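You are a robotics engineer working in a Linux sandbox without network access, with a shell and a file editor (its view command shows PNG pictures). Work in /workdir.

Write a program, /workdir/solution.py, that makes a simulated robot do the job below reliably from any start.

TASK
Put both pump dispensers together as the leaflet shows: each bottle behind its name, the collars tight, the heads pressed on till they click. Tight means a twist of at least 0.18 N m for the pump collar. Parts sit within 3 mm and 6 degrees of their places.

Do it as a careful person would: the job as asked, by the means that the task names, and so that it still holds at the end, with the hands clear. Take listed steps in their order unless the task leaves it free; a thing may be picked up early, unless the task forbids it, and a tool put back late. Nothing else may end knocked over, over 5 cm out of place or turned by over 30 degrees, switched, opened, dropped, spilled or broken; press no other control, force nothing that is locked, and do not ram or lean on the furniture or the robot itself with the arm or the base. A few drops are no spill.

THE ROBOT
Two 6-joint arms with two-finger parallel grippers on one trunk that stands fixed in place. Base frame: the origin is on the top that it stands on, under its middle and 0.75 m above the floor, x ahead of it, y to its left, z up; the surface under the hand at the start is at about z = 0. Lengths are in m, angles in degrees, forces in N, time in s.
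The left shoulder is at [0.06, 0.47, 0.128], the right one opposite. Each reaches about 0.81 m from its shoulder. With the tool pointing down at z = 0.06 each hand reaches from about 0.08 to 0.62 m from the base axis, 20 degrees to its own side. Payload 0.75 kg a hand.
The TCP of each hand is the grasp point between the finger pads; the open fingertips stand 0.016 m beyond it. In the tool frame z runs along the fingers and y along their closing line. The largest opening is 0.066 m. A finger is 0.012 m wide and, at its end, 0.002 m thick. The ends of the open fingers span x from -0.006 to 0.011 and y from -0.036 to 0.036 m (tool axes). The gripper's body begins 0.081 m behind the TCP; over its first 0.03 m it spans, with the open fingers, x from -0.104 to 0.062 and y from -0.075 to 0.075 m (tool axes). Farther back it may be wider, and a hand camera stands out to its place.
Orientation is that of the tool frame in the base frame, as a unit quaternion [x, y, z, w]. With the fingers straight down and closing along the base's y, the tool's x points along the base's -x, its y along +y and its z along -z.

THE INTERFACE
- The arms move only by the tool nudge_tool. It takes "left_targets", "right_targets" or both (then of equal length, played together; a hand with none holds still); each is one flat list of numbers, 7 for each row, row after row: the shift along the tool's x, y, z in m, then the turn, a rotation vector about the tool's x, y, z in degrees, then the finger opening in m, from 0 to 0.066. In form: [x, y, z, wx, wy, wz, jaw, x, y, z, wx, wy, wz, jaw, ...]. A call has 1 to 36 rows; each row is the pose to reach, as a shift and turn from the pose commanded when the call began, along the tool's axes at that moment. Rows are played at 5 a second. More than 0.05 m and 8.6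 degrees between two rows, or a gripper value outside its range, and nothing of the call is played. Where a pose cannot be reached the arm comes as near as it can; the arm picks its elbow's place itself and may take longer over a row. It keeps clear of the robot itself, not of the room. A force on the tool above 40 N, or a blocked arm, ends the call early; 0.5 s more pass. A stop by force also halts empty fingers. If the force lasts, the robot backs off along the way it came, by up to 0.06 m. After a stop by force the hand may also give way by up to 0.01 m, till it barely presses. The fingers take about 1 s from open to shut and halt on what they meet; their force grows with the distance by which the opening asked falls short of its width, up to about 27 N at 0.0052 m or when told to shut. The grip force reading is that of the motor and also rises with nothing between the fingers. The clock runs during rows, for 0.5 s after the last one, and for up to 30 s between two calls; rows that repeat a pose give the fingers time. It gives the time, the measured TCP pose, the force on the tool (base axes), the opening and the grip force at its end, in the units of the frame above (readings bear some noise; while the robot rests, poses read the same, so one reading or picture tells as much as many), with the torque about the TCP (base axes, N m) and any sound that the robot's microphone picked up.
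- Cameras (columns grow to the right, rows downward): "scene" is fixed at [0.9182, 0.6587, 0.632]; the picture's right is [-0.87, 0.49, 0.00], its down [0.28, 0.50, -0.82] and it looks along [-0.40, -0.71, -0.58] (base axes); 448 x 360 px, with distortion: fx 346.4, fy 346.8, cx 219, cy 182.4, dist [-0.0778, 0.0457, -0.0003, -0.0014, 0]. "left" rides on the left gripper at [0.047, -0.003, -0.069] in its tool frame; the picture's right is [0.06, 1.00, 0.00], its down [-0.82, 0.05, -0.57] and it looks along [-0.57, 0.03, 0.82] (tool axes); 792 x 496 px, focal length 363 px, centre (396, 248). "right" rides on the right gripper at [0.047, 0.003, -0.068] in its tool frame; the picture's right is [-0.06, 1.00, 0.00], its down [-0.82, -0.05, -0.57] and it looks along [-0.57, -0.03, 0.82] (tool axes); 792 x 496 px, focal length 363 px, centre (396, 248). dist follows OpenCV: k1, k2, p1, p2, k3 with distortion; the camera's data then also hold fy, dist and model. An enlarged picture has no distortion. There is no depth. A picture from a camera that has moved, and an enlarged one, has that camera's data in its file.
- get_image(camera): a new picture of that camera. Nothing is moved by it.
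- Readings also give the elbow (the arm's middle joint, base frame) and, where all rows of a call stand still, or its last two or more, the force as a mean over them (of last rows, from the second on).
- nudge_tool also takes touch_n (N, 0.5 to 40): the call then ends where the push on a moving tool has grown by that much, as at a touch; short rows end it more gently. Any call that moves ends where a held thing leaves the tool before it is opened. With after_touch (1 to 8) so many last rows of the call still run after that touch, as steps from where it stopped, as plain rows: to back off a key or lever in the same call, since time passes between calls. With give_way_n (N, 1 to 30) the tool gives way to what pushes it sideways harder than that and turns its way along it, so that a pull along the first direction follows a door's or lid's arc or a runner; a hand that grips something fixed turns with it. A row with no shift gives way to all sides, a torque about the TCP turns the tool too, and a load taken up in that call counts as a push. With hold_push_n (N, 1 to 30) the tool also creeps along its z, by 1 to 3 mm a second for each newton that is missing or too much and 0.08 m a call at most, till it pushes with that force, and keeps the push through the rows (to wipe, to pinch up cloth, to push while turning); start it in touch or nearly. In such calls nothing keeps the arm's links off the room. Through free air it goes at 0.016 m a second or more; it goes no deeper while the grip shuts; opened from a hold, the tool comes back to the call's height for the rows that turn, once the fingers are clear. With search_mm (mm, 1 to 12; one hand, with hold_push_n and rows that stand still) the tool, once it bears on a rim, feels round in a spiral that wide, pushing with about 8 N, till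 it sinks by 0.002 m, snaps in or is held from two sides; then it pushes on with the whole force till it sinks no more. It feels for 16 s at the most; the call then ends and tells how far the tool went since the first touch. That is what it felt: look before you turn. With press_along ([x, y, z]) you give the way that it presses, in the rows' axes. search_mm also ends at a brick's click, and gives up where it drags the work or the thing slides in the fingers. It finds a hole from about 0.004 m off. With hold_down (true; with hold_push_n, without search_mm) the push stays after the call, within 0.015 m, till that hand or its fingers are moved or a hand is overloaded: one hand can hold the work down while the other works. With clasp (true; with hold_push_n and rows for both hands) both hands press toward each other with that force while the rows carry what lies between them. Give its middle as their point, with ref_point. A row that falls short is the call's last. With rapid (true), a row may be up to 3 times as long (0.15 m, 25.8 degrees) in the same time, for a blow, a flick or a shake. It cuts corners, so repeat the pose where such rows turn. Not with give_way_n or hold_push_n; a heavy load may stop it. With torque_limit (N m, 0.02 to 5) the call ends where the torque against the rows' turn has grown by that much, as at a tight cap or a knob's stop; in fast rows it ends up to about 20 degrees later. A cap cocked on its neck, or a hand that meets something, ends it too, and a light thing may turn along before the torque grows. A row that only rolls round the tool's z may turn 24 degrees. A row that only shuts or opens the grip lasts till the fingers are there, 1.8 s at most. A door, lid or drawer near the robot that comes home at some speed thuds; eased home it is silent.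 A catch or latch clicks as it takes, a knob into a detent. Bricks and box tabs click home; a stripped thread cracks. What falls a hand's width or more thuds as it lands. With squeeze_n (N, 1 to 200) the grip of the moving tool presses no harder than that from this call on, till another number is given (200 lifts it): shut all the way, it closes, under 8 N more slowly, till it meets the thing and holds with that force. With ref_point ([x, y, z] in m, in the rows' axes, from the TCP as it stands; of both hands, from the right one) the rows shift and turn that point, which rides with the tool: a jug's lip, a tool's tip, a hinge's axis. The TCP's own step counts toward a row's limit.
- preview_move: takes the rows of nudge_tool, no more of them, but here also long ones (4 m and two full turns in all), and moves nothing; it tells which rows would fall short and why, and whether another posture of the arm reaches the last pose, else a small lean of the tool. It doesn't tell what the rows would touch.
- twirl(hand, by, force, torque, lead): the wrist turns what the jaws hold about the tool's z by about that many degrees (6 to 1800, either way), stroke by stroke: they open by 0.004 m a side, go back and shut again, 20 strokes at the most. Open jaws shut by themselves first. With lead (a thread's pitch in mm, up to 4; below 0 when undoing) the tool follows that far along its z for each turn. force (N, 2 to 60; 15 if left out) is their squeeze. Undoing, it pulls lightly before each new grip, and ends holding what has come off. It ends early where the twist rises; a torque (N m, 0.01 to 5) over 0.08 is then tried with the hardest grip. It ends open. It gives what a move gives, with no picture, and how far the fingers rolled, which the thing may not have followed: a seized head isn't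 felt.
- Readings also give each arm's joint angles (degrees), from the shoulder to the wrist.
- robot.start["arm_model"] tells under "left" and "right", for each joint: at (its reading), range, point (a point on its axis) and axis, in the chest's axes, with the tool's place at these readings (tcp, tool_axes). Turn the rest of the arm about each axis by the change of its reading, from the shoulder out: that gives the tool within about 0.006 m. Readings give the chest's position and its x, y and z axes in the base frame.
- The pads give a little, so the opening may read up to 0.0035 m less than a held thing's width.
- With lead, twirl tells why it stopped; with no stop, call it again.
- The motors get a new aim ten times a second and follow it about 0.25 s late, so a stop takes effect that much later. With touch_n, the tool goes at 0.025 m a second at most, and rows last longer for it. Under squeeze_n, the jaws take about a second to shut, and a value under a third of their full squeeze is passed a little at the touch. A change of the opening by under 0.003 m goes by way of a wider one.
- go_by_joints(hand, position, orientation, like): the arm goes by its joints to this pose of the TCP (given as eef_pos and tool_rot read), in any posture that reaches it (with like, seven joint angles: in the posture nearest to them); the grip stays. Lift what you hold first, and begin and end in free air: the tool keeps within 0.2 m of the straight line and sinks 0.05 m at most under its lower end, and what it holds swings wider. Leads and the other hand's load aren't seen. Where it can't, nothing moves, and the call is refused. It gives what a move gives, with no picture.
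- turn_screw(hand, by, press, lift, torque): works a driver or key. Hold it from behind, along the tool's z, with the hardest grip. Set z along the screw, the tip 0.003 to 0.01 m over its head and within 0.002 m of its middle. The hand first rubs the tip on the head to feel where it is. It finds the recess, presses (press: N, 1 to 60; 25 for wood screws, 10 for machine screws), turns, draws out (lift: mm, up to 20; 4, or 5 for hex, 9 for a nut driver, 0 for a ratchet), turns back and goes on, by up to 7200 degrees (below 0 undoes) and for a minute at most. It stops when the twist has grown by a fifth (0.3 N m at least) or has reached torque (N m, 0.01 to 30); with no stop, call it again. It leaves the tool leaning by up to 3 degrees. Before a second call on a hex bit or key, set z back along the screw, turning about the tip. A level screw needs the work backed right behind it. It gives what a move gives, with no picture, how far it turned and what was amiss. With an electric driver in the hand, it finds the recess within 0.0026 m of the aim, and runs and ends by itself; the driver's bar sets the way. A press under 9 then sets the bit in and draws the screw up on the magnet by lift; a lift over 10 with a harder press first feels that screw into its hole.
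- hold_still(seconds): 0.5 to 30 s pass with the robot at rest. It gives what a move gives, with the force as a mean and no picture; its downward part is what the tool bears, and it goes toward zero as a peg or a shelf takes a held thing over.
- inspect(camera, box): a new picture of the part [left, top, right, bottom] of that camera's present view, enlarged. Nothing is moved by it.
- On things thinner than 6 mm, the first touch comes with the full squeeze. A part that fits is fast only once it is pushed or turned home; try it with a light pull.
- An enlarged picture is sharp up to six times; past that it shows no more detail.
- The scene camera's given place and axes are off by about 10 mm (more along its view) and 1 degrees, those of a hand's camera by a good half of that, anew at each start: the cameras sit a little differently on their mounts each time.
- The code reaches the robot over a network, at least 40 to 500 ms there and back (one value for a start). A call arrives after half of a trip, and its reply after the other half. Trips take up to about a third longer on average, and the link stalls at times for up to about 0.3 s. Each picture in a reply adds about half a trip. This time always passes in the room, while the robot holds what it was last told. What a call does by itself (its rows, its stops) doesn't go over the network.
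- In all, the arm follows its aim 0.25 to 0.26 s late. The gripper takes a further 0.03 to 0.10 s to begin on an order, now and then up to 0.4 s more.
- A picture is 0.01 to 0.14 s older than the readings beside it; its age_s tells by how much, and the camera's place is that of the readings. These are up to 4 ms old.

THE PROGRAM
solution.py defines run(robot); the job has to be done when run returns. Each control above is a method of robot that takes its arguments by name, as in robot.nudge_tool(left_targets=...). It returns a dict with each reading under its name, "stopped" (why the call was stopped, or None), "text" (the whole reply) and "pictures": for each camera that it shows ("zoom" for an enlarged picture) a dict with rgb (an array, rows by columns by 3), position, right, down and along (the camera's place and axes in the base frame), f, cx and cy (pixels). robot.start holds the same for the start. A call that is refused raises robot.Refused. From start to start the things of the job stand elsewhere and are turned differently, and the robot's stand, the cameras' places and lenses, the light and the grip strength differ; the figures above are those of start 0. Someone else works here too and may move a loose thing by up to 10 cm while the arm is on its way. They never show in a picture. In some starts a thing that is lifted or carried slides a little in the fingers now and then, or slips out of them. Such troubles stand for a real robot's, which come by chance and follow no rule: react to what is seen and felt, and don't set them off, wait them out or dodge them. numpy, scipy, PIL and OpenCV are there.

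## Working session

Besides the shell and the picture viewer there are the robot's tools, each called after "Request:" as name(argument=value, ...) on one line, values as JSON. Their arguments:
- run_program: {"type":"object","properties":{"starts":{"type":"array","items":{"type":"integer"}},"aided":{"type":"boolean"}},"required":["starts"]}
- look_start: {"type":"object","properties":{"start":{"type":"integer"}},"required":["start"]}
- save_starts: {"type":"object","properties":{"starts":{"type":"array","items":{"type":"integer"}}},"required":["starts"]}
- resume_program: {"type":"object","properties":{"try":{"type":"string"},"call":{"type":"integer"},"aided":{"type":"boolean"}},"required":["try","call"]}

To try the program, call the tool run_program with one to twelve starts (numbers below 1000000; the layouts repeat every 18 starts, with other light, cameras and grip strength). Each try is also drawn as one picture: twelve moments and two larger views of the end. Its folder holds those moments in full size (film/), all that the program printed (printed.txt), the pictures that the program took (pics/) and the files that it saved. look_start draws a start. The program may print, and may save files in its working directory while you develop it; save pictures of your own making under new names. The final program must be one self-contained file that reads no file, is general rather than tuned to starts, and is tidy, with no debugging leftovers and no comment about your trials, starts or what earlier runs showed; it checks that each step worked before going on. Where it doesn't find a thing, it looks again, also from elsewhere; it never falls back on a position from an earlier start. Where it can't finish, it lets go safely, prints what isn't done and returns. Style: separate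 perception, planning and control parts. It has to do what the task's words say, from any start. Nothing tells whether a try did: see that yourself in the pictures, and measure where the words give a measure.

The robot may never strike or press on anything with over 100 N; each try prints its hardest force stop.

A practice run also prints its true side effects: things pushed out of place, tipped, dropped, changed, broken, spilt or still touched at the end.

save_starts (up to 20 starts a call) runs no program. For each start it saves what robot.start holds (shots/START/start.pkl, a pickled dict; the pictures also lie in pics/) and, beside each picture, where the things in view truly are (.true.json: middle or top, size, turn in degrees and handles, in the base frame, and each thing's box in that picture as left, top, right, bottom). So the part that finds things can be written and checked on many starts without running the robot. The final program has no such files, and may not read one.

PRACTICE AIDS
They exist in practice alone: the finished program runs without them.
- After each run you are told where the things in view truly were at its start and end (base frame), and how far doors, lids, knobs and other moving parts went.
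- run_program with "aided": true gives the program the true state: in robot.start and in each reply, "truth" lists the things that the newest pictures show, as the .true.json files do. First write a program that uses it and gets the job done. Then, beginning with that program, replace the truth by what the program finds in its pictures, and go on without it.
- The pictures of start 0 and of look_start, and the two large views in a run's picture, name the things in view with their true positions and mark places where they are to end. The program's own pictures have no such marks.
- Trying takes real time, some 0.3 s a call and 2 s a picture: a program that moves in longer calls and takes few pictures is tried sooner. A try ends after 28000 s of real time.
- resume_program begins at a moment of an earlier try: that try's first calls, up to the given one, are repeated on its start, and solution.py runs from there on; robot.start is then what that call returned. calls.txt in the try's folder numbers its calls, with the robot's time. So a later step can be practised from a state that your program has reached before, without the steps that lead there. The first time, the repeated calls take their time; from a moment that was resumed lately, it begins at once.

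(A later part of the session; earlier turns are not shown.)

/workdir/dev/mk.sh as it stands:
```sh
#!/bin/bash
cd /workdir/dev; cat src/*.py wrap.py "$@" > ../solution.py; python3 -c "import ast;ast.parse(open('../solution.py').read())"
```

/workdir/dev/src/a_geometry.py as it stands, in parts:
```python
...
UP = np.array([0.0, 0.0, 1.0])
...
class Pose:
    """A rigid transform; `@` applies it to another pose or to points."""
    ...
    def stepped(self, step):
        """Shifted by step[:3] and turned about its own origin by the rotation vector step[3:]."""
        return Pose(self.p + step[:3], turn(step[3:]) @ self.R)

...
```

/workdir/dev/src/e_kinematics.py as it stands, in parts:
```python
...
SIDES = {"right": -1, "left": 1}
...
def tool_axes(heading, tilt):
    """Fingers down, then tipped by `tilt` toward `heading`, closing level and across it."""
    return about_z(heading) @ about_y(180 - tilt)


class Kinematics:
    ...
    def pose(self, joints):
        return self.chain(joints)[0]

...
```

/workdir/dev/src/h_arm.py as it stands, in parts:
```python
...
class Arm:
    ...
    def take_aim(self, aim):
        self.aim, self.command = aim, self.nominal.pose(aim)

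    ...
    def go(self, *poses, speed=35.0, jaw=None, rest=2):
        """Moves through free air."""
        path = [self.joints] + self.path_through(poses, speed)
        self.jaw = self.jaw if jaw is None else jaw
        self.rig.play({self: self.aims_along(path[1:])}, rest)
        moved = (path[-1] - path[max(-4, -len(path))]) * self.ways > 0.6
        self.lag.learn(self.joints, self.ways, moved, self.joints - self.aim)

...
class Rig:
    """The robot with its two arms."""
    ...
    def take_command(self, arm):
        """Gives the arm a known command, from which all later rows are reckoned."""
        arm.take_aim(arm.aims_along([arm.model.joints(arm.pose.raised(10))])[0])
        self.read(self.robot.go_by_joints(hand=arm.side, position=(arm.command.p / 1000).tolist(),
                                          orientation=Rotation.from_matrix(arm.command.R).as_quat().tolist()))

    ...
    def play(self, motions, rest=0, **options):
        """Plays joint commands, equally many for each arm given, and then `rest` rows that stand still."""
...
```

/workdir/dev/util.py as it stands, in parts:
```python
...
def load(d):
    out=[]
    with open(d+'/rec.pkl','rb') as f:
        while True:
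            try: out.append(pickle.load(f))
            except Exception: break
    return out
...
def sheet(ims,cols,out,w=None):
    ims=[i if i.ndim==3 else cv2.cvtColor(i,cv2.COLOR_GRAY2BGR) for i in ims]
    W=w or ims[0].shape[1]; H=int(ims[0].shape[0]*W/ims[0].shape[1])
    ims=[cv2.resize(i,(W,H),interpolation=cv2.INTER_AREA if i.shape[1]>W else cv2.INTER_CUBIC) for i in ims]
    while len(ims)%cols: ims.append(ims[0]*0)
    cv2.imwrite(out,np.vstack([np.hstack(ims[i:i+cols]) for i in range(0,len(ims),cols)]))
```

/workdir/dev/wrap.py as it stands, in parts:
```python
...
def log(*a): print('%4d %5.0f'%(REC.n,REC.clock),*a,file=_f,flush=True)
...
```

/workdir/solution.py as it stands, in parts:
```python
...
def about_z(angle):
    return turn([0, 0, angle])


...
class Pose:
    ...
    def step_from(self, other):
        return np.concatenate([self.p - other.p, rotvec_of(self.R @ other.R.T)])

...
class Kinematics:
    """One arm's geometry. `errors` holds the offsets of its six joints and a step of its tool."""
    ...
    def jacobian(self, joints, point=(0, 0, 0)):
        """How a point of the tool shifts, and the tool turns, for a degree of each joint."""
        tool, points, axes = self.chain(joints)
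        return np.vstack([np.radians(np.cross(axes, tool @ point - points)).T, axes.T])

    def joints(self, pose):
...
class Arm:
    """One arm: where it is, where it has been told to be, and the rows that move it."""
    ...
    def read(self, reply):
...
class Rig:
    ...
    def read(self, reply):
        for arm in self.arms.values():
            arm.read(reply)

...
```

```bash
cd /workdir/dev && cat > x2.py <<'E'
def main(robot):
    rig=Rig(robot); rng=np.random.default_rng(1); D=[]
    for a in rig.arms.values():
        rig.take_command(a); sg=SIDES[a.side]
        a.go(Pose((430,a.pose.p[1],250),tool_axes(0,5)),Pose((450,300*sg,250),tool_axes(-20*sg,10)))
    R,L=rig.arms['right'],rig.arms['left']
    R.go(Pose((410,-46,200),tool_axes(50,22)),Pose((410,-46,140),tool_axes(50,22)))
    L.go(Pose((480,420,170),tool_axes(-7,22)))
    A={a:a.aim.copy() for a in(R,L)}
    def do(tag,offs,rest=1):
        rig.play({a:[A[a]+o for o in offs] for a in A},rest); D.append((tag,offs[-1],R.joints-A[R],L.joints-A[L]))
    Z=np.zeros(6); I=np.eye(6)
    for js,amp,n in (([0,4,5],0.9,12),([3],0.7,10),([2],1.4,10),([1],2.2,14)):
        m=I[js].sum(0)
        for x in np.r_[np.linspace(0,amp,n+1)[1:],np.linspace(amp,-amp,2*n+1)[1:]]: do('ramp%s'%js,[m*x],0)
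        do('x',[Z])
    B=np.array([2,3.2,2,1.4,1.4,1.6])
    for k in range(10):
        o=rng.uniform(-.2,.2,6); do('all',[o-B*.5,o-B,o-B,o-B*.5,o])
    for k in range(10):
        o=rng.uniform(-.2,.2,6); do('allslow',[o-B*x for x in(.5,1,1,.5,.3,.15,.05,0)])
    m=I[3:].sum(0); o0=o*(1-m)
    for k in range(10):
        o=o0+rng.uniform(-.2,.2,6)*m; do('wrist',[o-B*m*x for x in(1,1,0)])
    for k in range(10):
        o=o0+rng.uniform(-.2,.2,6)*m; do('wristslow',[o-B*m*x for x in(1,1,.5,.2,0)])
    for k in range(10):
        o=rng.uniform(-.2,.2,6); do('dither',[o-B*x for x in(.6,-.55,.5,-.45,.4,-.35,.3,-.25,.2,-.1,0)])
    for k in range(3): do('hold',[o],5)
    pickle.dump(D,open('lag.pkl','wb'))
E
./mk.sh x2.py
```

```text
(no output)
```

Request:
run_program(starts=[0], aided=true)

```text
start 0: the program ran to its end; ended at 257 s after 201 calls; force stops 0; side effects: none; picture: runs/008_start0/film.png
truly, at the start (base frame, m): dispenser holder middle [0.451, 0.005, 0.019], turned 75.0 degrees; soap bottle middle [0.45, -0.352, 0.06], turned 92.0 degrees; neck seal middle [0.437, -0.252, 0.013], turned -88.0 degrees; pump barrel middle [0.535, -0.349, 0.062], turned -88.0 degrees; valve ball middle [0.507, -0.25, 0.027], turned -88.0 degrees; pump spring middle [0.582, -0.247, 0.021], turned -88.0 degrees; pump piston middle [0.605, -0.347, 0.03], turned -88.0 degrees; hand rub bottle middle [0.415, 0.294, 0.06], turned 96.0 degrees; neck seal middle [0.416, 0.194, 0.013], turned -84.0 degrees; pump barrel middle [0.499, 0.304, 0.062], turned -84.0 degrees; valve ball middle [0.485, 0.202, 0.027], turned -84.0 degrees; pump spring middle [0.56, 0.21, 0.021], turned -84.0 degrees; pump piston middle [0.569, 0.312, 0.03], turned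 -84.0 degrees; pump collar middle [0.664, -0.245, 0.022], turned -88.0 degrees; pump head middle [0.679, -0.344, 0.019], turned 92.0 degrees; pump collar middle [0.641, 0.219, 0.022], turned -84.0 degrees
truly, at the end (base frame, m): dispenser holder middle [0.451, 0.005, 0.019], turned 75.0 degrees; soap bottle middle [0.45, -0.352, 0.06], turned 92.0 degrees; neck seal middle [0.437, -0.252, 0.013], turned -88.0 degrees; pump barrel middle [0.535, -0.349, 0.062], turned -88.0 degrees; pump spring middle [0.582, -0.247, 0.021], turned -88.0 degrees; pump piston middle [0.605, -0.347, 0.03], turned -88.0 degrees; hand rub bottle middle [0.415, 0.294, 0.06], turned 96.0 degrees; neck seal middle [0.416, 0.194, 0.013], turned -84.0 degrees; pump barrel middle [0.499, 0.304, 0.062], turned -84.0 degrees; valve ball middle [0.485, 0.202, 0.027], turned -84.0 degrees; pump spring middle [0.56, 0.21, 0.021], turned -84.0 degrees; pump piston middle [0.569, 0.312, 0.03], turned -84.0 degrees; pump collar middle [0.664, -0.245, 0.022], turned -88.0 degrees; pump head middle [0.679, -0.344, 0.019], turned 92.0 degrees; pump collar middle [0.641, 0.219, 0.022], turned -84.0 degrees; pump head middle [0.642, 0.32, 0.019], turned 96.0 degrees
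```

```bash
cd /workdir/dev && cat > plot.py <<'E'
import numpy as np,cv2
def plot(series,title='',W=400,H=260):
    im=np.full((H,W,3),255,np.uint8); P=np.vstack([np.c_[x,y] for x,y in series]); lo,hi=P.min(0),P.max(0); hi=hi+1e-6
    cols=[(200,0,0),(0,0,220),(0,150,0),(150,0,150),(0,150,200),(90,90,90)]
    for (x,y),c in zip(series,cols*5):
        q=(np.c_[x,y]-lo)/(hi-lo)*[W-60,-(H-45)]+[50,H-22]; q=q.astype(np.int32)
        cv2.polylines(im,[q],False,c,1,cv2.LINE_AA)
        for p in q: cv2.circle(im,tuple(map(int,p)),2,c,-1)
    for t,p in((title,(60,14)),('%.2f'%hi[1],(0,28)),('%.2f'%lo[1],(0,H-22)),('%.2f'%lo[0],(45,H-4)),('%.2f'%hi[0],(W-50,H-4))): cv2.putText(im,t,p,0,0.45,(0,0,0),1,cv2.LINE_AA)
    return im
E
python3 - <<'E'
from util import *; from plot import plot
np.set_printoptions(precision=3)
D=pickle.load(open('../runs/008_start0/lag.pkl','rb')); ims=[]
for k in(2,3):
  for j in range(6):
    d=[x for x in D if x[0].startswith('ramp') and str(j) in x[0]]
    ims.append(plot([([x[1][j] for x in d],[x[k][j] for x in d])],'q%d %s'%(j+1,'RL'[k-2])))
sheet(ims,3,'/tmp/p.png')
for t in('all','allslow','wrist','wristslow','dither','hold'):
    for k in(2,3):
        e=np.array([x[k]-x[1] for x in D if x[0]==t])[1:]; print(t,k,e.mean(0),e.std(0))
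for t in ('ramp[0, 4, 5]','ramp[3]','ramp[2]','ramp[1]'):
    for k in(2,3):
        e=np.array([x[k] for x in D if x[0]==t]); print(t,k,np.ptp(e,axis=0))
E
```

```text
all 2 [-0.199  0.558  0.089 -0.182  0.074 -0.3  ] [0.141 0.133 0.184 0.132 0.197 0.177]
all 3 [-0.268  0.361  0.046 -0.206  0.083 -0.282] [0.216 0.325 0.357 0.193 0.178 0.419]
allslow 2 [-0.248  0.603  0.163 -0.292  0.023 -0.083] [0.112 0.184 0.317 0.119 0.163 0.113]
allslow 3 [-0.321  0.325  0.215 -0.065  0.008 -0.119] [0.125 0.099 0.152 0.136 0.123 0.172]
wrist 2 [-0.125  0.845  0.509 -0.332 -0.069 -0.231] [0.07  0.021 0.132 0.138 0.151 0.203]
wrist 3 [-0.015  0.642  0.463 -0.256  0.114 -0.23 ] [0.042 0.011 0.197 0.184 0.16  0.283]
wristslow 2 [ 0.01   0.94   0.513 -0.347  0.079 -0.233] [0.019 0.031 0.079 0.194 0.167 0.181]
wristslow 3 [-0.054  0.652  0.58  -0.057  0.013 -0.475] [0.037 0.013 0.024 0.125 0.059 0.136]
dither 2 [ 0.179  1.308  0.371 -0.171  0.382  0.054] [0.143 0.145 0.322 0.146 0.14  0.23 ]
dither 3 [-0.093  0.876  0.599 -0.03   0.331 -0.051] [0.129 0.139 0.17  0.109 0.184 0.22 ]
hold 2 [ 0.018  1.338 -0.087 -0.076  0.386 -0.006] [0.001 0.011 0.03  0.005 0.003 0.   ]
hold 3 [-0.14   0.741  0.622  0.229  0.374 -0.141] [0.009 0.004 0.015 0.034 0.002 0.007]
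ramp[0, 4, 5] 2 [1.249 0.808 1.107 0.316 1.996 1.796]
ramp[0, 4, 5] 3 [1.543 0.588 0.529 0.598 1.508 2.186]
ramp[3] 2 [0.184 0.069 0.337 1.017 0.144 0.331]
ramp[3] 3 [0.176 0.111 0.196 1.373 0.71  0.225]
ramp[2] 2 [0.153 0.128 2.764 0.574 1.006 0.294]
ramp[2] 3 [0.063 0.104 1.801 0.501 0.709 0.214]
ramp[1] 2 [0.095 3.074 0.289 0.493 0.72  0.418]
ramp[1] 3 [0.087 3.491 0.429 0.429 0.781 0.428]
```

View /tmp/p.png

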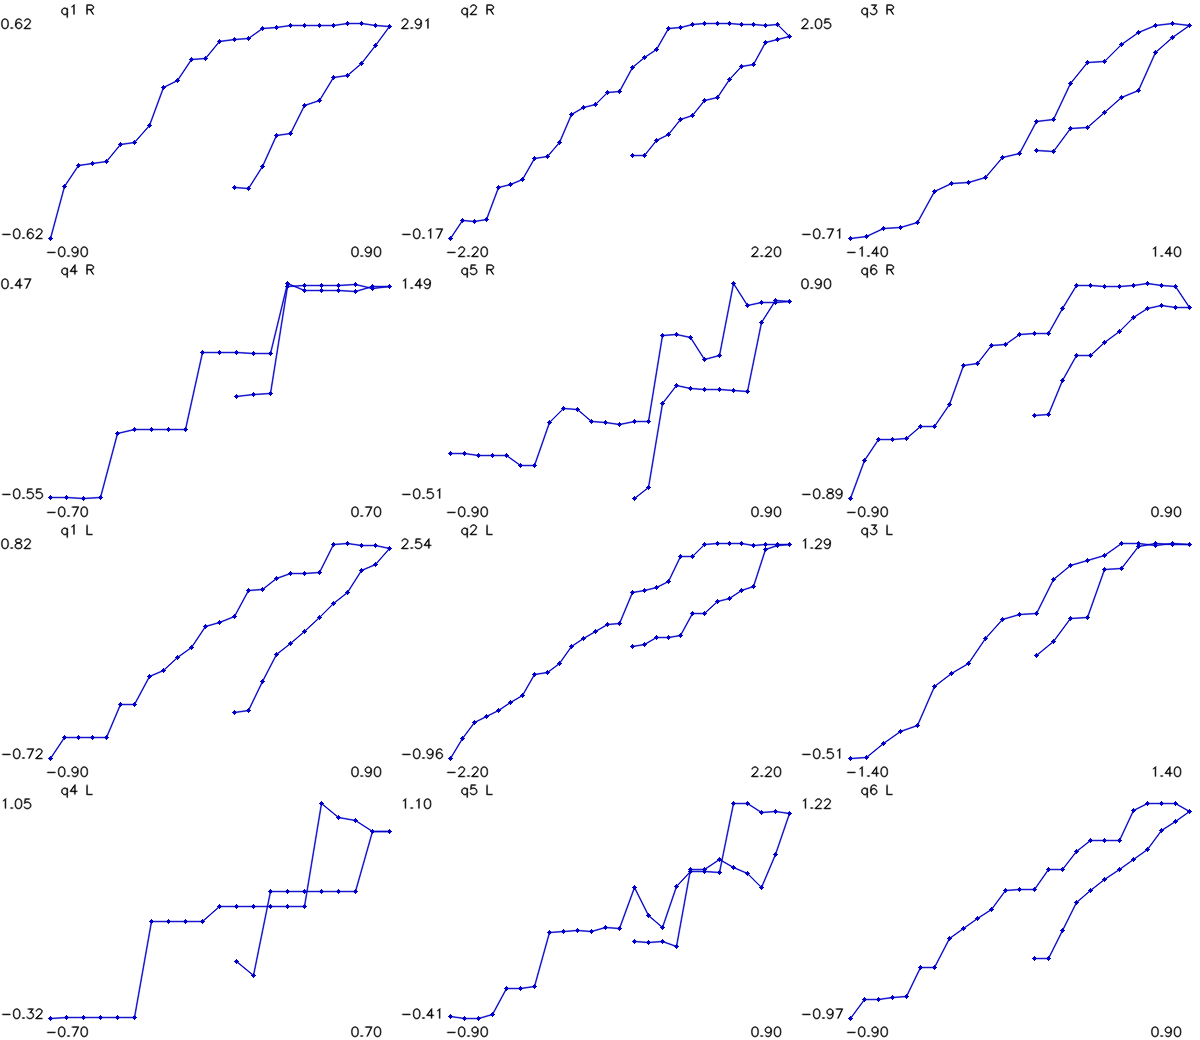

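```bash
cd /workdir/dev && python3 - <<'E'
from util import *
exec(open('../solution.py').read().split('# ---- dev')[0])
np.set_printoptions(precision=2)
D=pickle.load(open('../runs/008_start0/lag.pkl','rb')); Rr=[r for r in load('../runs/008_start0')][-len(D):]
for h,k in(('right',2),('left',3)):
    K=Kinematics(h); a=Arm(None,h); prev=None
    for x,r in zip(D,Rr):
        a.read(r[4]); A=a.joints-x[k]; e=K.pose(a.joints).step_from(K.pose(A+x[1])); Z=about_z(-a.joints[0]); e=np.r_[Z@e[:3],Z@e[3:]]
        if (x[0]=='ramp[3]' and np.abs(x[k]-prev).max()>0.05) or (x[0] in('wrist','all') and k==2): print(h[0],x[0],x[1],'dq',x[k]-prev,'lag',x[k]-x[1],'e',e,r[4][h+'_ft_force'],r[4][h+'_wrist_torque'])
        prev=x[k]
E
```

```text
r ramp[3] [0.   0.   0.   0.28 0.   0.  ] dq [-0.   -0.01  0.02  0.51 -0.    0.02] lag [-0.28  0.97  0.2   0.17  0.21 -0.4 ] e [ -1.3   -2.16 -10.89   0.01   1.38   0.07] [1.3, 0.6, 0.6] [-0.08, 0.0, 0.0]
r ramp[3] [0.   0.   0.   0.42 0.   0.  ] dq [ 0.01  0.01  0.03  0.   -0.07  0.  ] lag [-0.26  0.98  0.23  0.04  0.13 -0.4 ] e [ -1.16  -2.39 -11.09  -0.12   1.34   0.1 ] [3.4, 4.1, 2.3] [-0.11, 0.03, 0.05]
r ramp[3] [0.   0.   0.   0.56 0.   0.  ] dq [ 0.01 -0.02  0.06  0.   -0.03  0.  ] lag [-0.25  0.96  0.3  -0.1   0.11 -0.4 ] e [ -1.39  -2.72 -11.3   -0.25   1.37   0.13] [0.5, -0.2, 0.4] [-0.06, -0.02, 0.04]
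r ramp[3] [0.   0.   0.   0.21 0.   0.  ] dq [-0.    0.06 -0.03 -0.33 -0.02  0.1 ] lag [-0.18  0.99  0.39 -0.07  0.1  -0.3 ] e [ -1.74  -1.98 -12.18  -0.19   1.48   0.11] [2.8, 2.2, 1.5] [-0.01, 0.01, 0.07]
r ramp[3] [-0.   -0.   -0.   -0.07 -0.   -0.  ] dq [ 0.01 -0.04  0.08  0.   -0.04  0.  ] lag [-0.17  0.95  0.48  0.21  0.07 -0.3 ] e [ -2.01  -1.02 -12.31   0.09   1.5    0.07] [1.0, 0.4, 2.0] [-0.06, 0.08, 0.03]
r ramp[3] [-0.   -0.   -0.   -0.14 -0.   -0.  ] dq [ 0.02  0.05 -0.07 -0.37  0.03  0.12] lag [-0.15  1.    0.4  -0.09  0.1  -0.18] e [ -1.8   -1.71 -12.36  -0.16   1.51   0.03] [-0.6, -0.8, -0.8] [0.13, 0.0, 0.08]
r ramp[3] [-0.   -0.   -0.   -0.49 -0.   -0.  ] dq [ 0.01 -0.01  0.02 -0.31  0.01  0.08] lag [-0.11  0.99  0.43 -0.06  0.12 -0.1 ] e [ -1.94  -1.27 -12.47  -0.09   1.54  -0.02] [-0.9, -0.6, -0.8] [0.08, -0.03, 0.08]
r all [ 0.    0.18 -0.14  0.18 -0.08 -0.03] dq [-0.2  -0.01 -0.06  0.11 -0.49 -0.09] lag [-0.1   0.44  0.35 -0.23 -0.34 -0.08] e [-0.23 -1.65 -6.1  -0.26  0.45  0.01] [-0.3, 0.2, 2.2] [0.05, -0.11, 0.09]
r all [ 0.13 -0.04  0.02 -0.19  0.1   0.02] dq [ 0.24 -0.41  0.3  -0.48  0.54 -0.11] lag [ 0.01  0.25  0.49 -0.34  0.02 -0.24] e [-2.01 -0.91 -5.66 -0.43  0.77  0.29] [0.4, -0.6, 1.6] [0.02, -0.12, 0.07]
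r all [-0.07  0.12 -0.08 -0.02 -0.15 -0.04] dq [-0.36  0.46 -0.51  0.18 -0.08  0.1 ] lag [-0.15  0.57  0.08 -0.33  0.19 -0.08] e [-0.82 -2.39 -6.25 -0.36  0.84 -0.01] [0.7, -1.4, 2.7] [0.0, -0.14, 0.11]
r all [-0.12 -0.1   0.1  -0.09 -0.01  0.19] dq [-0.08 -0.05  0.21  0.12  0.06  0.03] lag [-0.17  0.72  0.11 -0.15  0.11 -0.28] e [-0.64 -2.09 -7.82 -0.25  0.95  0.11] [-1.8, -2.7, 0.6] [0.0, -0.13, 0.13]
r all [ 0.18  0.09  0.02 -0.09 -0.14  0.19] dq [ 0.31  0.09 -0.01 -0.   -0.4  -0.02] lag [-0.17  0.63  0.19 -0.15 -0.16 -0.3 ] e [-0.1  -2.06 -7.07 -0.26  0.66  0.14] [-0.5, -1.6, 1.9] [0.06, -0.07, 0.1]
r all [ 0.01 -0.15  0.05  0.11  0.05  0.17] dq [-0.22 -0.3  -0.28  0.29  0.62 -0.09] lag [-0.21  0.58 -0.13 -0.06  0.27 -0.37] e [-0.19 -2.18 -5.06 -0.21  0.72  0.15] [1.3, 0.6, 2.2] [-0.04, -0.06, 0.09]
r all [-0.18  0.01 -0.02 -0.18  0.06  0.14] dq [-0.11  0.28  0.27 -0.42 -0.62  0.19] lag [-0.13  0.69  0.2  -0.2  -0.35 -0.16] e [ 0.47 -1.79 -7.51 -0.26  0.54  0.06] [0.5, -0.1, 2.3] [0.0, -0.12, 0.09]
r all [ 0.04 -0.1   0.14  0.    0.    0.1 ] dq [ 0.2  -0.19 -0.16  0.    0.52 -0.  ] lag [-0.15  0.61 -0.1  -0.37  0.22 -0.13] e [-0.11 -2.54 -5.48 -0.42  0.72  0.03] [0.0, -0.6, 2.6] [0.0, -0.12, 0.09]
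r all [-0.14  0.13  0.07  0.11 -0.12  0.12] dq [-0.33  0.13 -0.04  0.45 -0.22 -0.29] lag [-0.3   0.51 -0.08 -0.04  0.12 -0.44] e [ 0.05 -2.98 -4.61 -0.21  0.56  0.11] [1.4, 0.2, 2.6] [0.03, -0.1, 0.08]
r all [-0.12 -0.17  0.14  0.14  0.15 -0.01] dq [-0.22 -0.35  0.18  0.07  0.4  -0.39] lag [-0.54  0.46  0.04  0.    0.25 -0.7 ] e [-0.8  -5.16 -4.97 -0.27  0.74  0.11] [0.8, 0.4, 2.1] [0.0, -0.14, 0.12]
r wrist [ 0.08 -0.15 -0.05 -0.05 -0.02 -0.05] dq [ 0.01  0.16  0.1   0.1  -0.1  -0.61] lag [-0.27  0.79  0.13 -0.28  0.11 -0.65] e [-0.68 -3.37 -8.55 -0.53  1.03  0.37] [0.6, -1.1, 1.3] [-0.01, -0.11, 0.06]
r wrist [ 0.08 -0.15 -0.05 -0.07 -0.07  0.03] dq [-0.    0.02  0.01  0.18 -0.21  0.3 ] lag [-0.27  0.8   0.14 -0.08 -0.04 -0.43] e [-0.24 -2.81 -8.6  -0.25  0.91  0.14] [0.2, -1.6, 1.5] [-0.02, -0.14, 0.09]
r wrist [ 0.08 -0.15 -0.05  0.1   0.04  0.17] dq [ 0.04  0.02  0.41  0.02 -0.07  0.28] lag [-0.23  0.82  0.55 -0.24 -0.22 -0.29] e [ -1.35  -2.89 -11.21  -0.35   1.15   0.09] [3.1, 2.6, 1.7] [0.0, -0.17, 0.07]
r wrist [ 0.08 -0.15 -0.05 -0.   -0.11 -0.15] dq [ 0.1   0.01  0.01 -0.21 -0.   -0.2 ] lag [-0.13  0.84  0.56 -0.34 -0.07 -0.18] e [ -1.87  -2.22 -11.6   -0.41   1.33   0.1 ] [-0.4, -1.7, 0.0] [-0.01, -0.12, 0.12]
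r wrist [ 0.08 -0.15 -0.05  0.11  0.01 -0.14] dq [ 0.02  0.01  0.    0.   -0.01  0.11] lag [-0.1   0.84  0.56 -0.45 -0.21 -0.07] e [ -1.44  -2.32 -11.49  -0.47   1.2    0.04] [1.6, 1.4, 1.1] [0.02, -0.13, 0.09]
r wrist [ 0.08 -0.15 -0.05  0.14 -0.15  0.09] dq [-0.   -0.01  0.   -0.01 -0.1  -0.  ] lag [-0.1   0.84  0.56 -0.49 -0.14 -0.31] e [ -1.66  -2.45 -11.52  -0.61   1.26   0.26] [-2.4, -3.4, -0.4] [-0.02, -0.11, 0.1]
r wrist [ 0.08 -0.15 -0.05  0.14 -0.04  0.19] dq [ 0.03  0.02 -0.01  0.33  0.11 -0.1 ] lag [-0.08  0.86  0.56 -0.16 -0.14 -0.5 ] e [ -1.63  -1.23 -11.69  -0.35   1.28   0.41] [0.4, -1.2, 0.4] [0.02, -0.11, 0.11]
r wrist [ 0.08 -0.15 -0.05 -0.08 -0.04  0.18] dq [-0.03  0.01 -0.02 -0.42 -0.02  0.21] lag [-0.11  0.87  0.54 -0.37 -0.17 -0.28] e [ -1.47  -2.1  -11.66  -0.47   1.25   0.22] [-0.2, -1.2, -0.2] [0.02, -0.11, 0.11]
r wrist [ 0.08 -0.15 -0.05 -0.06  0.06 -0.05] dq [ 0.05 -0.02  0.03 -0.11  0.54  0.29] lag [-0.06  0.85  0.57 -0.5   0.27  0.24] e [ -3.03  -2.02 -12.25  -0.4    1.69  -0.19] [-2.6, -4.0, -0.2] [-0.04, -0.04, 0.07]
r wrist [ 0.08 -0.15 -0.05 -0.    0.19 -0.09] dq [-0.    0.02 -0.04  0.19 -0.04 -0.52] lag [-0.06  0.88  0.53 -0.36  0.1  -0.25] e [ -2.28  -1.62 -11.95  -0.45   1.5    0.23] [-2.0, -3.0, -1.5] [0.03, -0.1, 0.09]
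l ramp[3] [0.   0.   0.   0.07 0.   0.  ] dq [ 0.02 -0.    0.   -0.01  0.    0.08] lag [-0.3   0.97  0.48 -0.03 -0.06 -0.48] e [ -1.11  -2.26 -10.24  -0.22   1.4    0.15] [4.4, -1.2, 0.5] [-0.01, -0.1, 0.05]
l ramp[3] [0.   0.   0.   0.14 0.   0.  ] dq [ 0.13  0.03 -0.01 -0.09 -0.02  0.19] lag [-0.17  1.    0.47 -0.19 -0.08 -0.29] e [ -0.98  -1.76 -10.31  -0.3    1.39   0.14] [4.0, -1.5, 0.6] [0.01, 0.0, 0.04]
l ramp[3] [0.   0.   0.   0.21 0.   0.  ] dq [-0.02 -0.02  0.02  0.54  0.31  0.03] lag [-0.18  0.98  0.49  0.28  0.23 -0.26] e [ -2.06  -0.58 -10.71   0.17   1.7   -0.01] [0.7, 0.1, -0.8] [-0.01, -0.09, -0.06]
l ramp[3] [0.   0.   0.   0.35 0.   0.  ] dq [ 0.01 -0.02 -0.01 -0.    0.18  0.  ] lag [-0.18  0.95  0.48  0.14  0.42 -0.26] e [ -2.64  -0.93 -10.66   0.03   1.84   0.03] [-2.3, 1.0, -2.9] [0.02, -0.14, -0.02]
l ramp[3] [0.   0.   0.   0.63 0.   0.  ] dq [ 0.06  0.    0.    0.38 -0.08  0.  ] lag [-0.12  0.93  0.46  0.24  0.33 -0.26] e [ -2.29  -0.2  -10.31   0.13   1.72   0.06] [0.4, -0.3, 0.8] [-0.01, 0.13, -0.07]
l ramp[3] [0.  0.  0.  0.7 0.  0. ] dq [-0.    0.   -0.01  0.   -0.13 -0.  ] lag [-0.12  0.93  0.45  0.17  0.19 -0.26] e [ -1.81  -0.43 -10.07   0.07   1.57   0.07] [1.0, 0.2, 0.8] [-0.01, 0.16, 0.0]
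l ramp[3] [0.   0.   0.   0.63 0.   0.  ] dq [ 0.   -0.01  0.03  0.   -0.07  0.  ] lag [-0.12  0.92  0.48  0.24  0.13 -0.26] e [ -1.74  -0.24 -10.1    0.13   1.53   0.06] [2.1, 0.0, -0.3] [0.04, 0.12, -0.04]
l ramp[3] [0.   0.   0.   0.56 0.   0.  ] dq [-0.01 -0.    0.    0.07  0.   -0.01] lag [-0.13  0.92  0.48  0.38  0.13 -0.27] e [ -1.74   0.08 -10.1    0.26   1.53   0.03] [3.4, -0.2, 0.4] [-0.01, 0.07, -0.05]
l ramp[3] [0.   0.   0.   0.42 0.   0.  ] dq [-0.01 -0.    0.    0.09  0.   -0.19] lag [-0.17  0.91  0.49  0.63  0.14 -0.47] e [ -1.82   0.55 -10.1    0.43   1.54   0.12] [0.3, 0.3, -0.4] [0.02, -0.07, -0.03]
l ramp[3] [0.   0.   0.   0.35 0.   0.  ] dq [-0.02 -0.01 -0.03 -0.66  0.07  0.02] lag [-0.18  0.9   0.46  0.04  0.21 -0.46] e [-1.93 -1.25 -9.98 -0.14  1.57  0.22] [-1.1, -0.8, -1.3] [0.01, -0.12, 0.06]
l ramp[3] [0.   0.   0.   0.14 0.   0.  ] dq [ 0.    0.01 -0.02 -0.    0.2   0.  ] lag [-0.18  0.91  0.44  0.25  0.4  -0.46] e [ -2.42  -0.62 -10.11   0.06   1.75   0.18] [-0.2, -0.7, -1.6] [-0.01, -0.14, 0.06]
l ramp[3] [-0.   -0.   -0.   -0.07 -0.   -0.  ] dq [ 0.01 -0.01 -0.01 -0.1   0.    0.01] lag [-0.17  0.91  0.38  0.37  0.43 -0.45] e [-2.3  -0.26 -9.81  0.18  1.73  0.15] [0.9, -0.8, -0.3] [0.04, 0.07, 0.0]
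l ramp[3] [-0.   -0.   -0.   -0.35 -0.   -0.  ] dq [-0.   -0.02 -0.   -0.62  0.02  0.06] lag [-0.17  0.89  0.37  0.03  0.44 -0.39] e [-2.27 -1.21 -9.55 -0.12  1.7   0.17] [-1.5, -0.3, -1.3] [0.0, -0.09, 0.07]
l ramp[3] [-0.   -0.   -0.   -0.42 -0.   -0.  ] dq [0.   0.01 0.01 0.   0.18 0.  ] lag [-0.17  0.89  0.38  0.1   0.62 -0.39] e [-2.88 -0.99 -9.9  -0.06  1.89  0.16] [-4.3, 0.0, -3.8] [0.0, -0.08, 0.09]
l ramp[3] [-0.  -0.  -0.  -0.7 -0.  -0. ] dq [-0.01  0.02 -0.05 -0.    0.02 -0.  ] lag [-0.18  0.91  0.3   0.38  0.63 -0.39] e [-2.56 -0.26 -9.51  0.21  1.84  0.09] [-3.0, 0.4, 0.0] [0.0, 0.08, 0.02]
```

```bash
cd /workdir/dev && python3 - <<'E'
from util import *; from plot import plot
exec(open('../solution.py').read().split('# ---- dev')[0])
np.set_printoptions(precision=2)
D=pickle.load(open('../runs/008_start0/lag.pkl','rb')); Rr=[r for r in load('../runs/008_start0')][-len(D):]; ims=[]
kp=np.radians([43, 265, 227, 78, 37, 10.4])
for h,k in(('right',2),):
    K=Kinematics(h); a=Arm(None,h); T=[]
    for x,r in zip(D,Rr):
        a.read(r[4]); J=K.jacobian(a.joints); J[:3]*=180/np.pi/1000; T.append(J.T@np.r_[r[4][h+'_ft_force'],r[4][h+'_wrist_torque']])
        if x[0]=='hold': print(r[4][h+'_ft_force'],r[4][h+'_wrist_torque'])
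    T=np.array(T); Q=np.array([x[k] for x in D]); O=np.array([x[1] for x in D]); n=np.arange(len(D))
    for j in range(6):
        ims.append(plot([(n,(Q-O)[:,j]-np.mean((Q-O)[:,j])),(n,T[:,j]/kp[j]),(n,O[:,j]*.2)],'q%d lag(blue) torque/kp(red)'%(j+1),1400,200))
sheet(ims,1,'/tmp/p.png')
E
```

```text
[2.0, 2.4, 1.4] [-0.11, -0.01, 0.02]
[1.8, 2.6, 1.7] [-0.12, 0.01, 0.04]
[2.3, 2.3, 0.7] [-0.08, 0.05, -0.01]
```

View /tmp/p.png

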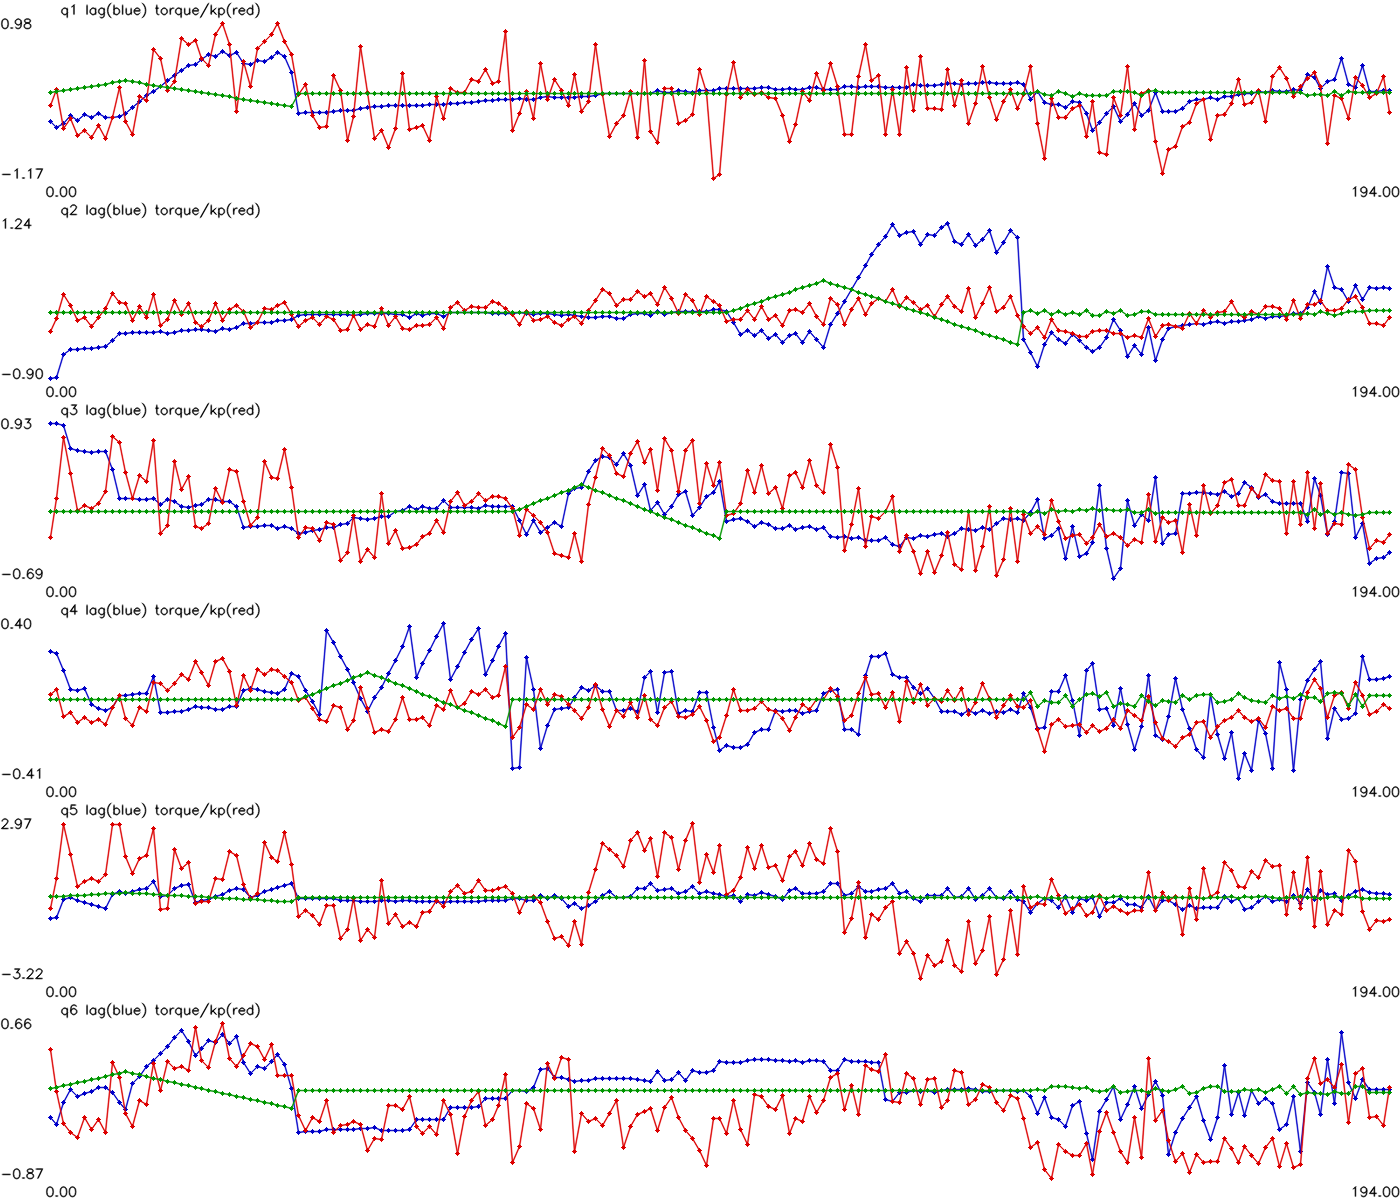

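```bash
cd /workdir/dev && cat > x3.py <<'E'
def main(robot):
    rig=Rig(robot); rng=np.random.default_rng(1); D=[]
    for a in rig.arms.values():
        rig.take_command(a); sg=SIDES[a.side]
        a.go(Pose((430,a.pose.p[1],250),tool_axes(0,5)),Pose((450,300*sg,250),tool_axes(-20*sg,10)))
    a=rig.arms['right']
    a.go(Pose((410,-46,200),tool_axes(50,22)),Pose((410,-46,160),tool_axes(50,22)))
    def note(tag,r):
        rig.read(r); Z=about_z(-50); e=a.pose.step_from(a.command); D.append((tag,np.r_[a.joints-a.aim,Z@e[:3],Z@r['right_ft_force'],Z@r['right_wrist_torque']]))
    def nud(tag,steps,jaw=0.066,**kw):
        r=robot.nudge_tool(right_targets=[float(v) for s in steps for v in (*(s[:3]/1000),*s[3:],jaw)],**kw); a.command=a.command@Pose().stepped(steps[-1]); a.aim=a.nominal.joints(a.command); note(tag,r)
    I=np.eye(6); Z=I[0]*0
    for amp in (0,1e-3,0.05,0.3):
        for k in range(12): nud('shift%g'%amp,[I[1]*amp*(-1)**k])
    for k in range(12): nud('roll',[I[5]*2*(-1)**k])
    for k in range(12): nud('outback',[I[5]*2,Z])
    for k in range(12): nud('long hold',[I[1]*0.3*(-1)**k]*6)
    for k in range(8): nud('jaw',[Z],jaw=0.05+0.01*(k%2))
    for k in range(12): nud('touch',[I[1]*0.3*(-1)**k],touch_n=30)
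    for k in range(12):
        try: note('joints',robot.go_by_joints(hand='right',position=(a.command.p/1000).tolist(),orientation=Rotation.from_matrix(a.command.R).as_quat().tolist()))
        except robot.Refused as e: log(e)
    down=a.command.R.T@-UP
    for k in range(10):
        nud('up',[np.r_[-down*x,0,0,0] for x in (20,40,35,25,25)]); nud('down',[np.r_[down*x,0,0,0] for x in (5,10,15,20,25,25)])
    for k in range(4): nud('push',[Z]*2,hold_push_n=3,press_along=down.tolist()); log(D[-1])
    for t in dict.fromkeys(d[0] for d in D):
        e=np.array([d[1] for d in D if d[0]==t]); log(t,'sd',e.std(0)); log('     mean',e.mean(0))
    pickle.dump(D,open('lag.pkl','wb'))
E
./mk.sh x3.py
```

```text
(no output)
```

Request:
run_program(starts=[0], aided=true)

```text
start 0: the program ran to its end; ended at 168 s after 145 calls; force stops 0; side effects: none; picture: runs/009_start0/film.png
truly, at the start (base frame, m): dispenser holder middle [0.451, 0.005, 0.019], turned 75.0 degrees; soap bottle middle [0.45, -0.352, 0.06], turned 92.0 degrees; neck seal middle [0.437, -0.252, 0.013], turned -88.0 degrees; pump barrel middle [0.535, -0.349, 0.062], turned -88.0 degrees; valve ball middle [0.507, -0.25, 0.027], turned -88.0 degrees; pump spring middle [0.582, -0.247, 0.021], turned -88.0 degrees; pump piston middle [0.605, -0.347, 0.03], turned -88.0 degrees; hand rub bottle middle [0.415, 0.294, 0.06], turned 96.0 degrees; neck seal middle [0.416, 0.194, 0.013], turned -84.0 degrees; pump barrel middle [0.499, 0.304, 0.062], turned -84.0 degrees; valve ball middle [0.485, 0.202, 0.027], turned -84.0 degrees; pump spring middle [0.56, 0.21, 0.021], turned -84.0 degrees; pump piston middle [0.569, 0.312, 0.03], turned -84.0 degrees; pump collar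 middle [0.664, -0.245, 0.022], turned -88.0 degrees; pump head middle [0.679, -0.344, 0.019], turned 92.0 degrees; pump collar middle [0.641, 0.219, 0.022], turned -84.0 degrees
truly, at the end (base frame, m): dispenser holder middle [0.451, 0.005, 0.019], turned 75.0 degrees; soap bottle middle [0.45, -0.352, 0.06], turned 92.0 degrees; neck seal middle [0.437, -0.252, 0.013], turned -88.0 degrees; pump barrel middle [0.535, -0.349, 0.062], turned -88.0 degrees; pump spring middle [0.582, -0.247, 0.021], turned -88.0 degrees; pump piston middle [0.605, -0.347, 0.03], turned -88.0 degrees; hand rub bottle middle [0.415, 0.294, 0.06], turned 96.0 degrees; neck seal middle [0.416, 0.194, 0.013], turned -84.0 degrees; pump barrel middle [0.499, 0.304, 0.062], turned -84.0 degrees; valve ball middle [0.485, 0.202, 0.027], turned -84.0 degrees; pump spring middle [0.56, 0.21, 0.021], turned -84.0 degrees; pump piston middle [0.569, 0.312, 0.03], turned -84.0 degrees; pump collar middle [0.664, -0.245, 0.022], turned -88.0 degrees; pump head middle [0.679, -0.344, 0.019], turned 92.0 degrees; pump collar middle [0.641, 0.219, 0.022], turned -84.0 degrees; pump head middle [0.642, 0.32, 0.019], turned 96.0 degrees
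```

```bash
cd /workdir/ && cut -c1-330 runs/009_start0/log.txt
```

```text
 143   165 ('push', array([ -0.08,   0.92,   1.05,   0.15,  -0.7 ,  -0.09,  -1.27,  -0.33, -14.73,   3.88,  -0.27,   3.3 ,   0.01,   0.1 ,  -0.05]))
 144   166 ('push', array([ -0.07,   0.89,   1.61,   0.14,  -1.4 ,  -0.08,  -1.25,  -0.28, -17.2 ,   2.16,   0.38,   2.9 ,  -0.04,   0.1 ,  -0.03]))
 145   167 ('push', array([ -0.08,   0.99,   2.2 ,   0.15,  -2.22,  -0.1 ,  -0.93,  -0.35, -20.88,   1.82,   0.48,   3.5 ,   0.01,   0.1 ,  -0.02]))
 146   168 ('push', array([ -0.11,   0.97,   3.04,   0.14,  -3.07,  -0.1 ,  -1.6 ,  -0.6 , -25.1 ,   3.13,  -0.77,   1.8 ,  -0.03,   0.11,  -0.01]))
 146   168 shift0 sd [0.02 0.03 0.07 0.01 0.04 0.01 0.16 0.17 0.66 0.46 0.46 0.38 0.01 0.02 0.02]
 146   168      mean [-0.34  0.2   1.17  0.16 -0.33 -0.09 -3.26 -2.84 -9.14  0.21 -0.14  2.04 -0.03  0.08 -0.03]
 146   168 shift0.001 sd [0.01 0.03 0.03 0.04 0.01 0.01 0.11 0.08 0.47 0.53 0.51 0.41 0.03 0.02 0.02]
 146   168      mean [ -0.31   0.29   1.33   0.19  -0.39  -0.11  -3.65  -2.44 -10.97  -0.86   0.26   1.21  -0.03   0.06  -0.05]
 146   168 shift0.05 sd [0.01 0.04 0.1  0.01 0.17 0.   0.25 0.11 0.24 2.55 0.72 0.89 0.02 0.08 0.02]
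 146   168      mean [ -0.28   0.45   1.22   0.24  -0.06  -0.11  -4.19  -2.05 -12.16  -6.63  -0.22  -0.97  -0.02  -0.02  -0.  ]
 146   168 shift0.3 sd [0.03 0.03 0.07 0.02 0.06 0.03 0.2  0.22 0.11 2.31 0.35 0.95 0.02 0.06 0.02]
 146   168      mean [ -0.27   0.58   0.91   0.24   0.16  -0.15  -3.64  -1.89 -11.74  -5.35  -0.12  -0.72   0.     0.05   0.01]
 146   168 roll sd [0.03 0.02 0.07 0.1  0.14 0.48 0.37 0.34 0.28 3.09 0.67 1.25 0.07 0.08 0.08]
 146   168      mean [ -0.18   0.71   0.73  -0.     0.12  -0.03  -2.79  -1.81 -11.8   -3.35  -0.48  -0.31   0.    -0.    -0.  ]
 146   168 outback sd [0.03 0.02 0.04 0.08 0.21 0.11 0.64 0.38 0.31 3.87 0.58 1.37 0.04 0.08 0.02]
 146   168      mean [ -0.12   0.8    0.49  -0.08   0.18   0.4   -1.97  -1.43 -11.1   -1.4    0.12   0.39   0.04   0.04  -0.08]
 146   168 long hold sd [0.02 0.01 0.04 0.01 0.12 0.02 0.37 0.16 0.27 2.28 0.37 1.13 0.02 0.05 0.02]
 146   168      mean [ -0.1    0.81   0.85  -0.05  -0.26   0.18  -1.97  -1.13 -12.98  -0.05  -0.33   0.38   0.02   0.01  -0.05]
 146   168 jaw sd [0.01 0.01 0.04 0.11 0.14 0.1  0.42 0.26 0.27 2.29 0.8  0.88 0.04 0.07 0.03]
 146   168      mean [ -0.06   0.88   0.67  -0.01   0.24  -0.06  -2.84  -0.65 -13.1   -3.62   0.11  -1.04  -0.01   0.06  -0.01]
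 146   168 touch sd [0.02 0.01 0.03 0.01 0.01 0.02 0.1  0.15 0.08 1.6  0.48 1.04 0.02 0.04 0.03]
 146   168      mean [ -0.06   0.9    0.56   0.16   0.3   -0.12  -2.61  -0.16 -12.69  -2.15  -0.07  -0.43  -0.02  -0.03  -0.02]
 146   168 joints sd [0.   0.02 0.03 0.   0.01 0.   0.12 0.04 0.08 0.73 0.51 0.46 0.01 0.02 0.02]
 146   168      mean [ -0.04   0.93   0.49   0.14   0.3   -0.1   -2.33   0.05 -12.49  -2.4   -0.17  -0.53   0.01  -0.05   0.01]
 146   168 up sd [0.01 0.02 0.35 0.01 0.23 0.02 0.7  0.12 2.07 1.47 0.61 0.34 0.02 0.01 0.04]
 146   168      mean [ -0.03   1.27  -0.13   0.13   0.48  -0.14   0.13   0.18 -12.07   6.5    0.18   2.76  -0.01   0.1   -0.  ]
 146   168 down sd [0.01 0.01 0.19 0.01 0.1  0.01 0.57 0.16 1.12 1.01 0.47 0.49 0.02 0.03 0.03]
 146   168      mean [-0.06  0.92 -0.07  0.15  0.46 -0.09 -0.67 -0.14 -8.99  3.83 -0.17  2.51 -0.03  0.11 -0.  ]
 146   168 push sd [0.01 0.04 0.74 0.   0.89 0.01 0.24 0.12 3.92 0.81 0.51 0.66 0.02 0.   0.01]
 146   168      mean [ -0.09   0.94   1.98   0.15  -1.85  -0.09  -1.26  -0.39 -19.48   2.75  -0.05   2.88  -0.01   0.1   -0.03]
 146   168 cpu 1.202287596
```

```bash
cd /workdir/dev && cat > x4.py <<'E'
def main(robot):
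    rig=Rig(robot); rng=np.random.default_rng(1); D=[]
    mode='joints' if robot.start['left_eef_pos'][1]<0.5 else 'touch'
    for a in rig.arms.values():
        rig.take_command(a); sg=SIDES[a.side]
        a.go(Pose((430,a.pose.p[1],250),tool_axes(0,5)),Pose((450,300*sg,250),tool_axes(-20*sg,10)))
    a=rig.arms['right']
    a.go(Pose((410,-46,200),tool_axes(50,22)),Pose((410,-46,140),tool_axes(50,22)))
    A=a.aim.copy()
    def do(tag,offs,rest=0):
        if mode=='touch': rig.play({a:[A+o for o in offs]},rest,touch_n=40)
        else:
            for o in offs:
                a.take_aim(A+o); rig.read(robot.go_by_joints(hand='right',position=(a.command.p/1000).tolist(),orientation=Rotation.from_matrix(a.command.R).as_quat().tolist()))
        D.append((tag,offs[-1],a.joints-A,robot.clock))
    Z=np.zeros(6); I=np.eye(6)
    for js,amp,n in (([0,4,5],0.9,12),([3],0.7,10),([2],1.4,10),([1],2.2,14)):
        m=I[js].sum(0)
        for x in np.r_[np.linspace(0,amp,n+1)[1:],np.linspace(amp,-amp,2*n+1)[1:]]: do('ramp%s'%js,[m*x],0)
        do('x',[Z])
    B=np.array([2,3.2,2,1.4,1.4,1.6])
    for k in range(8):
        o=rng.uniform(-.2,.2,6); do('back',[o-B]); do('all',[o])
    for k in range(10):
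        o=rng.uniform(-.2,.2,6)*[0,0,0,1,1,1]; do('wback',[o-B*[0,0,0,1,1,1]]); do('wrist',[o])
    pickle.dump(D,open('lag.pkl','wb'))
E
./mk.sh x4.py
```

```text
(no output)
```

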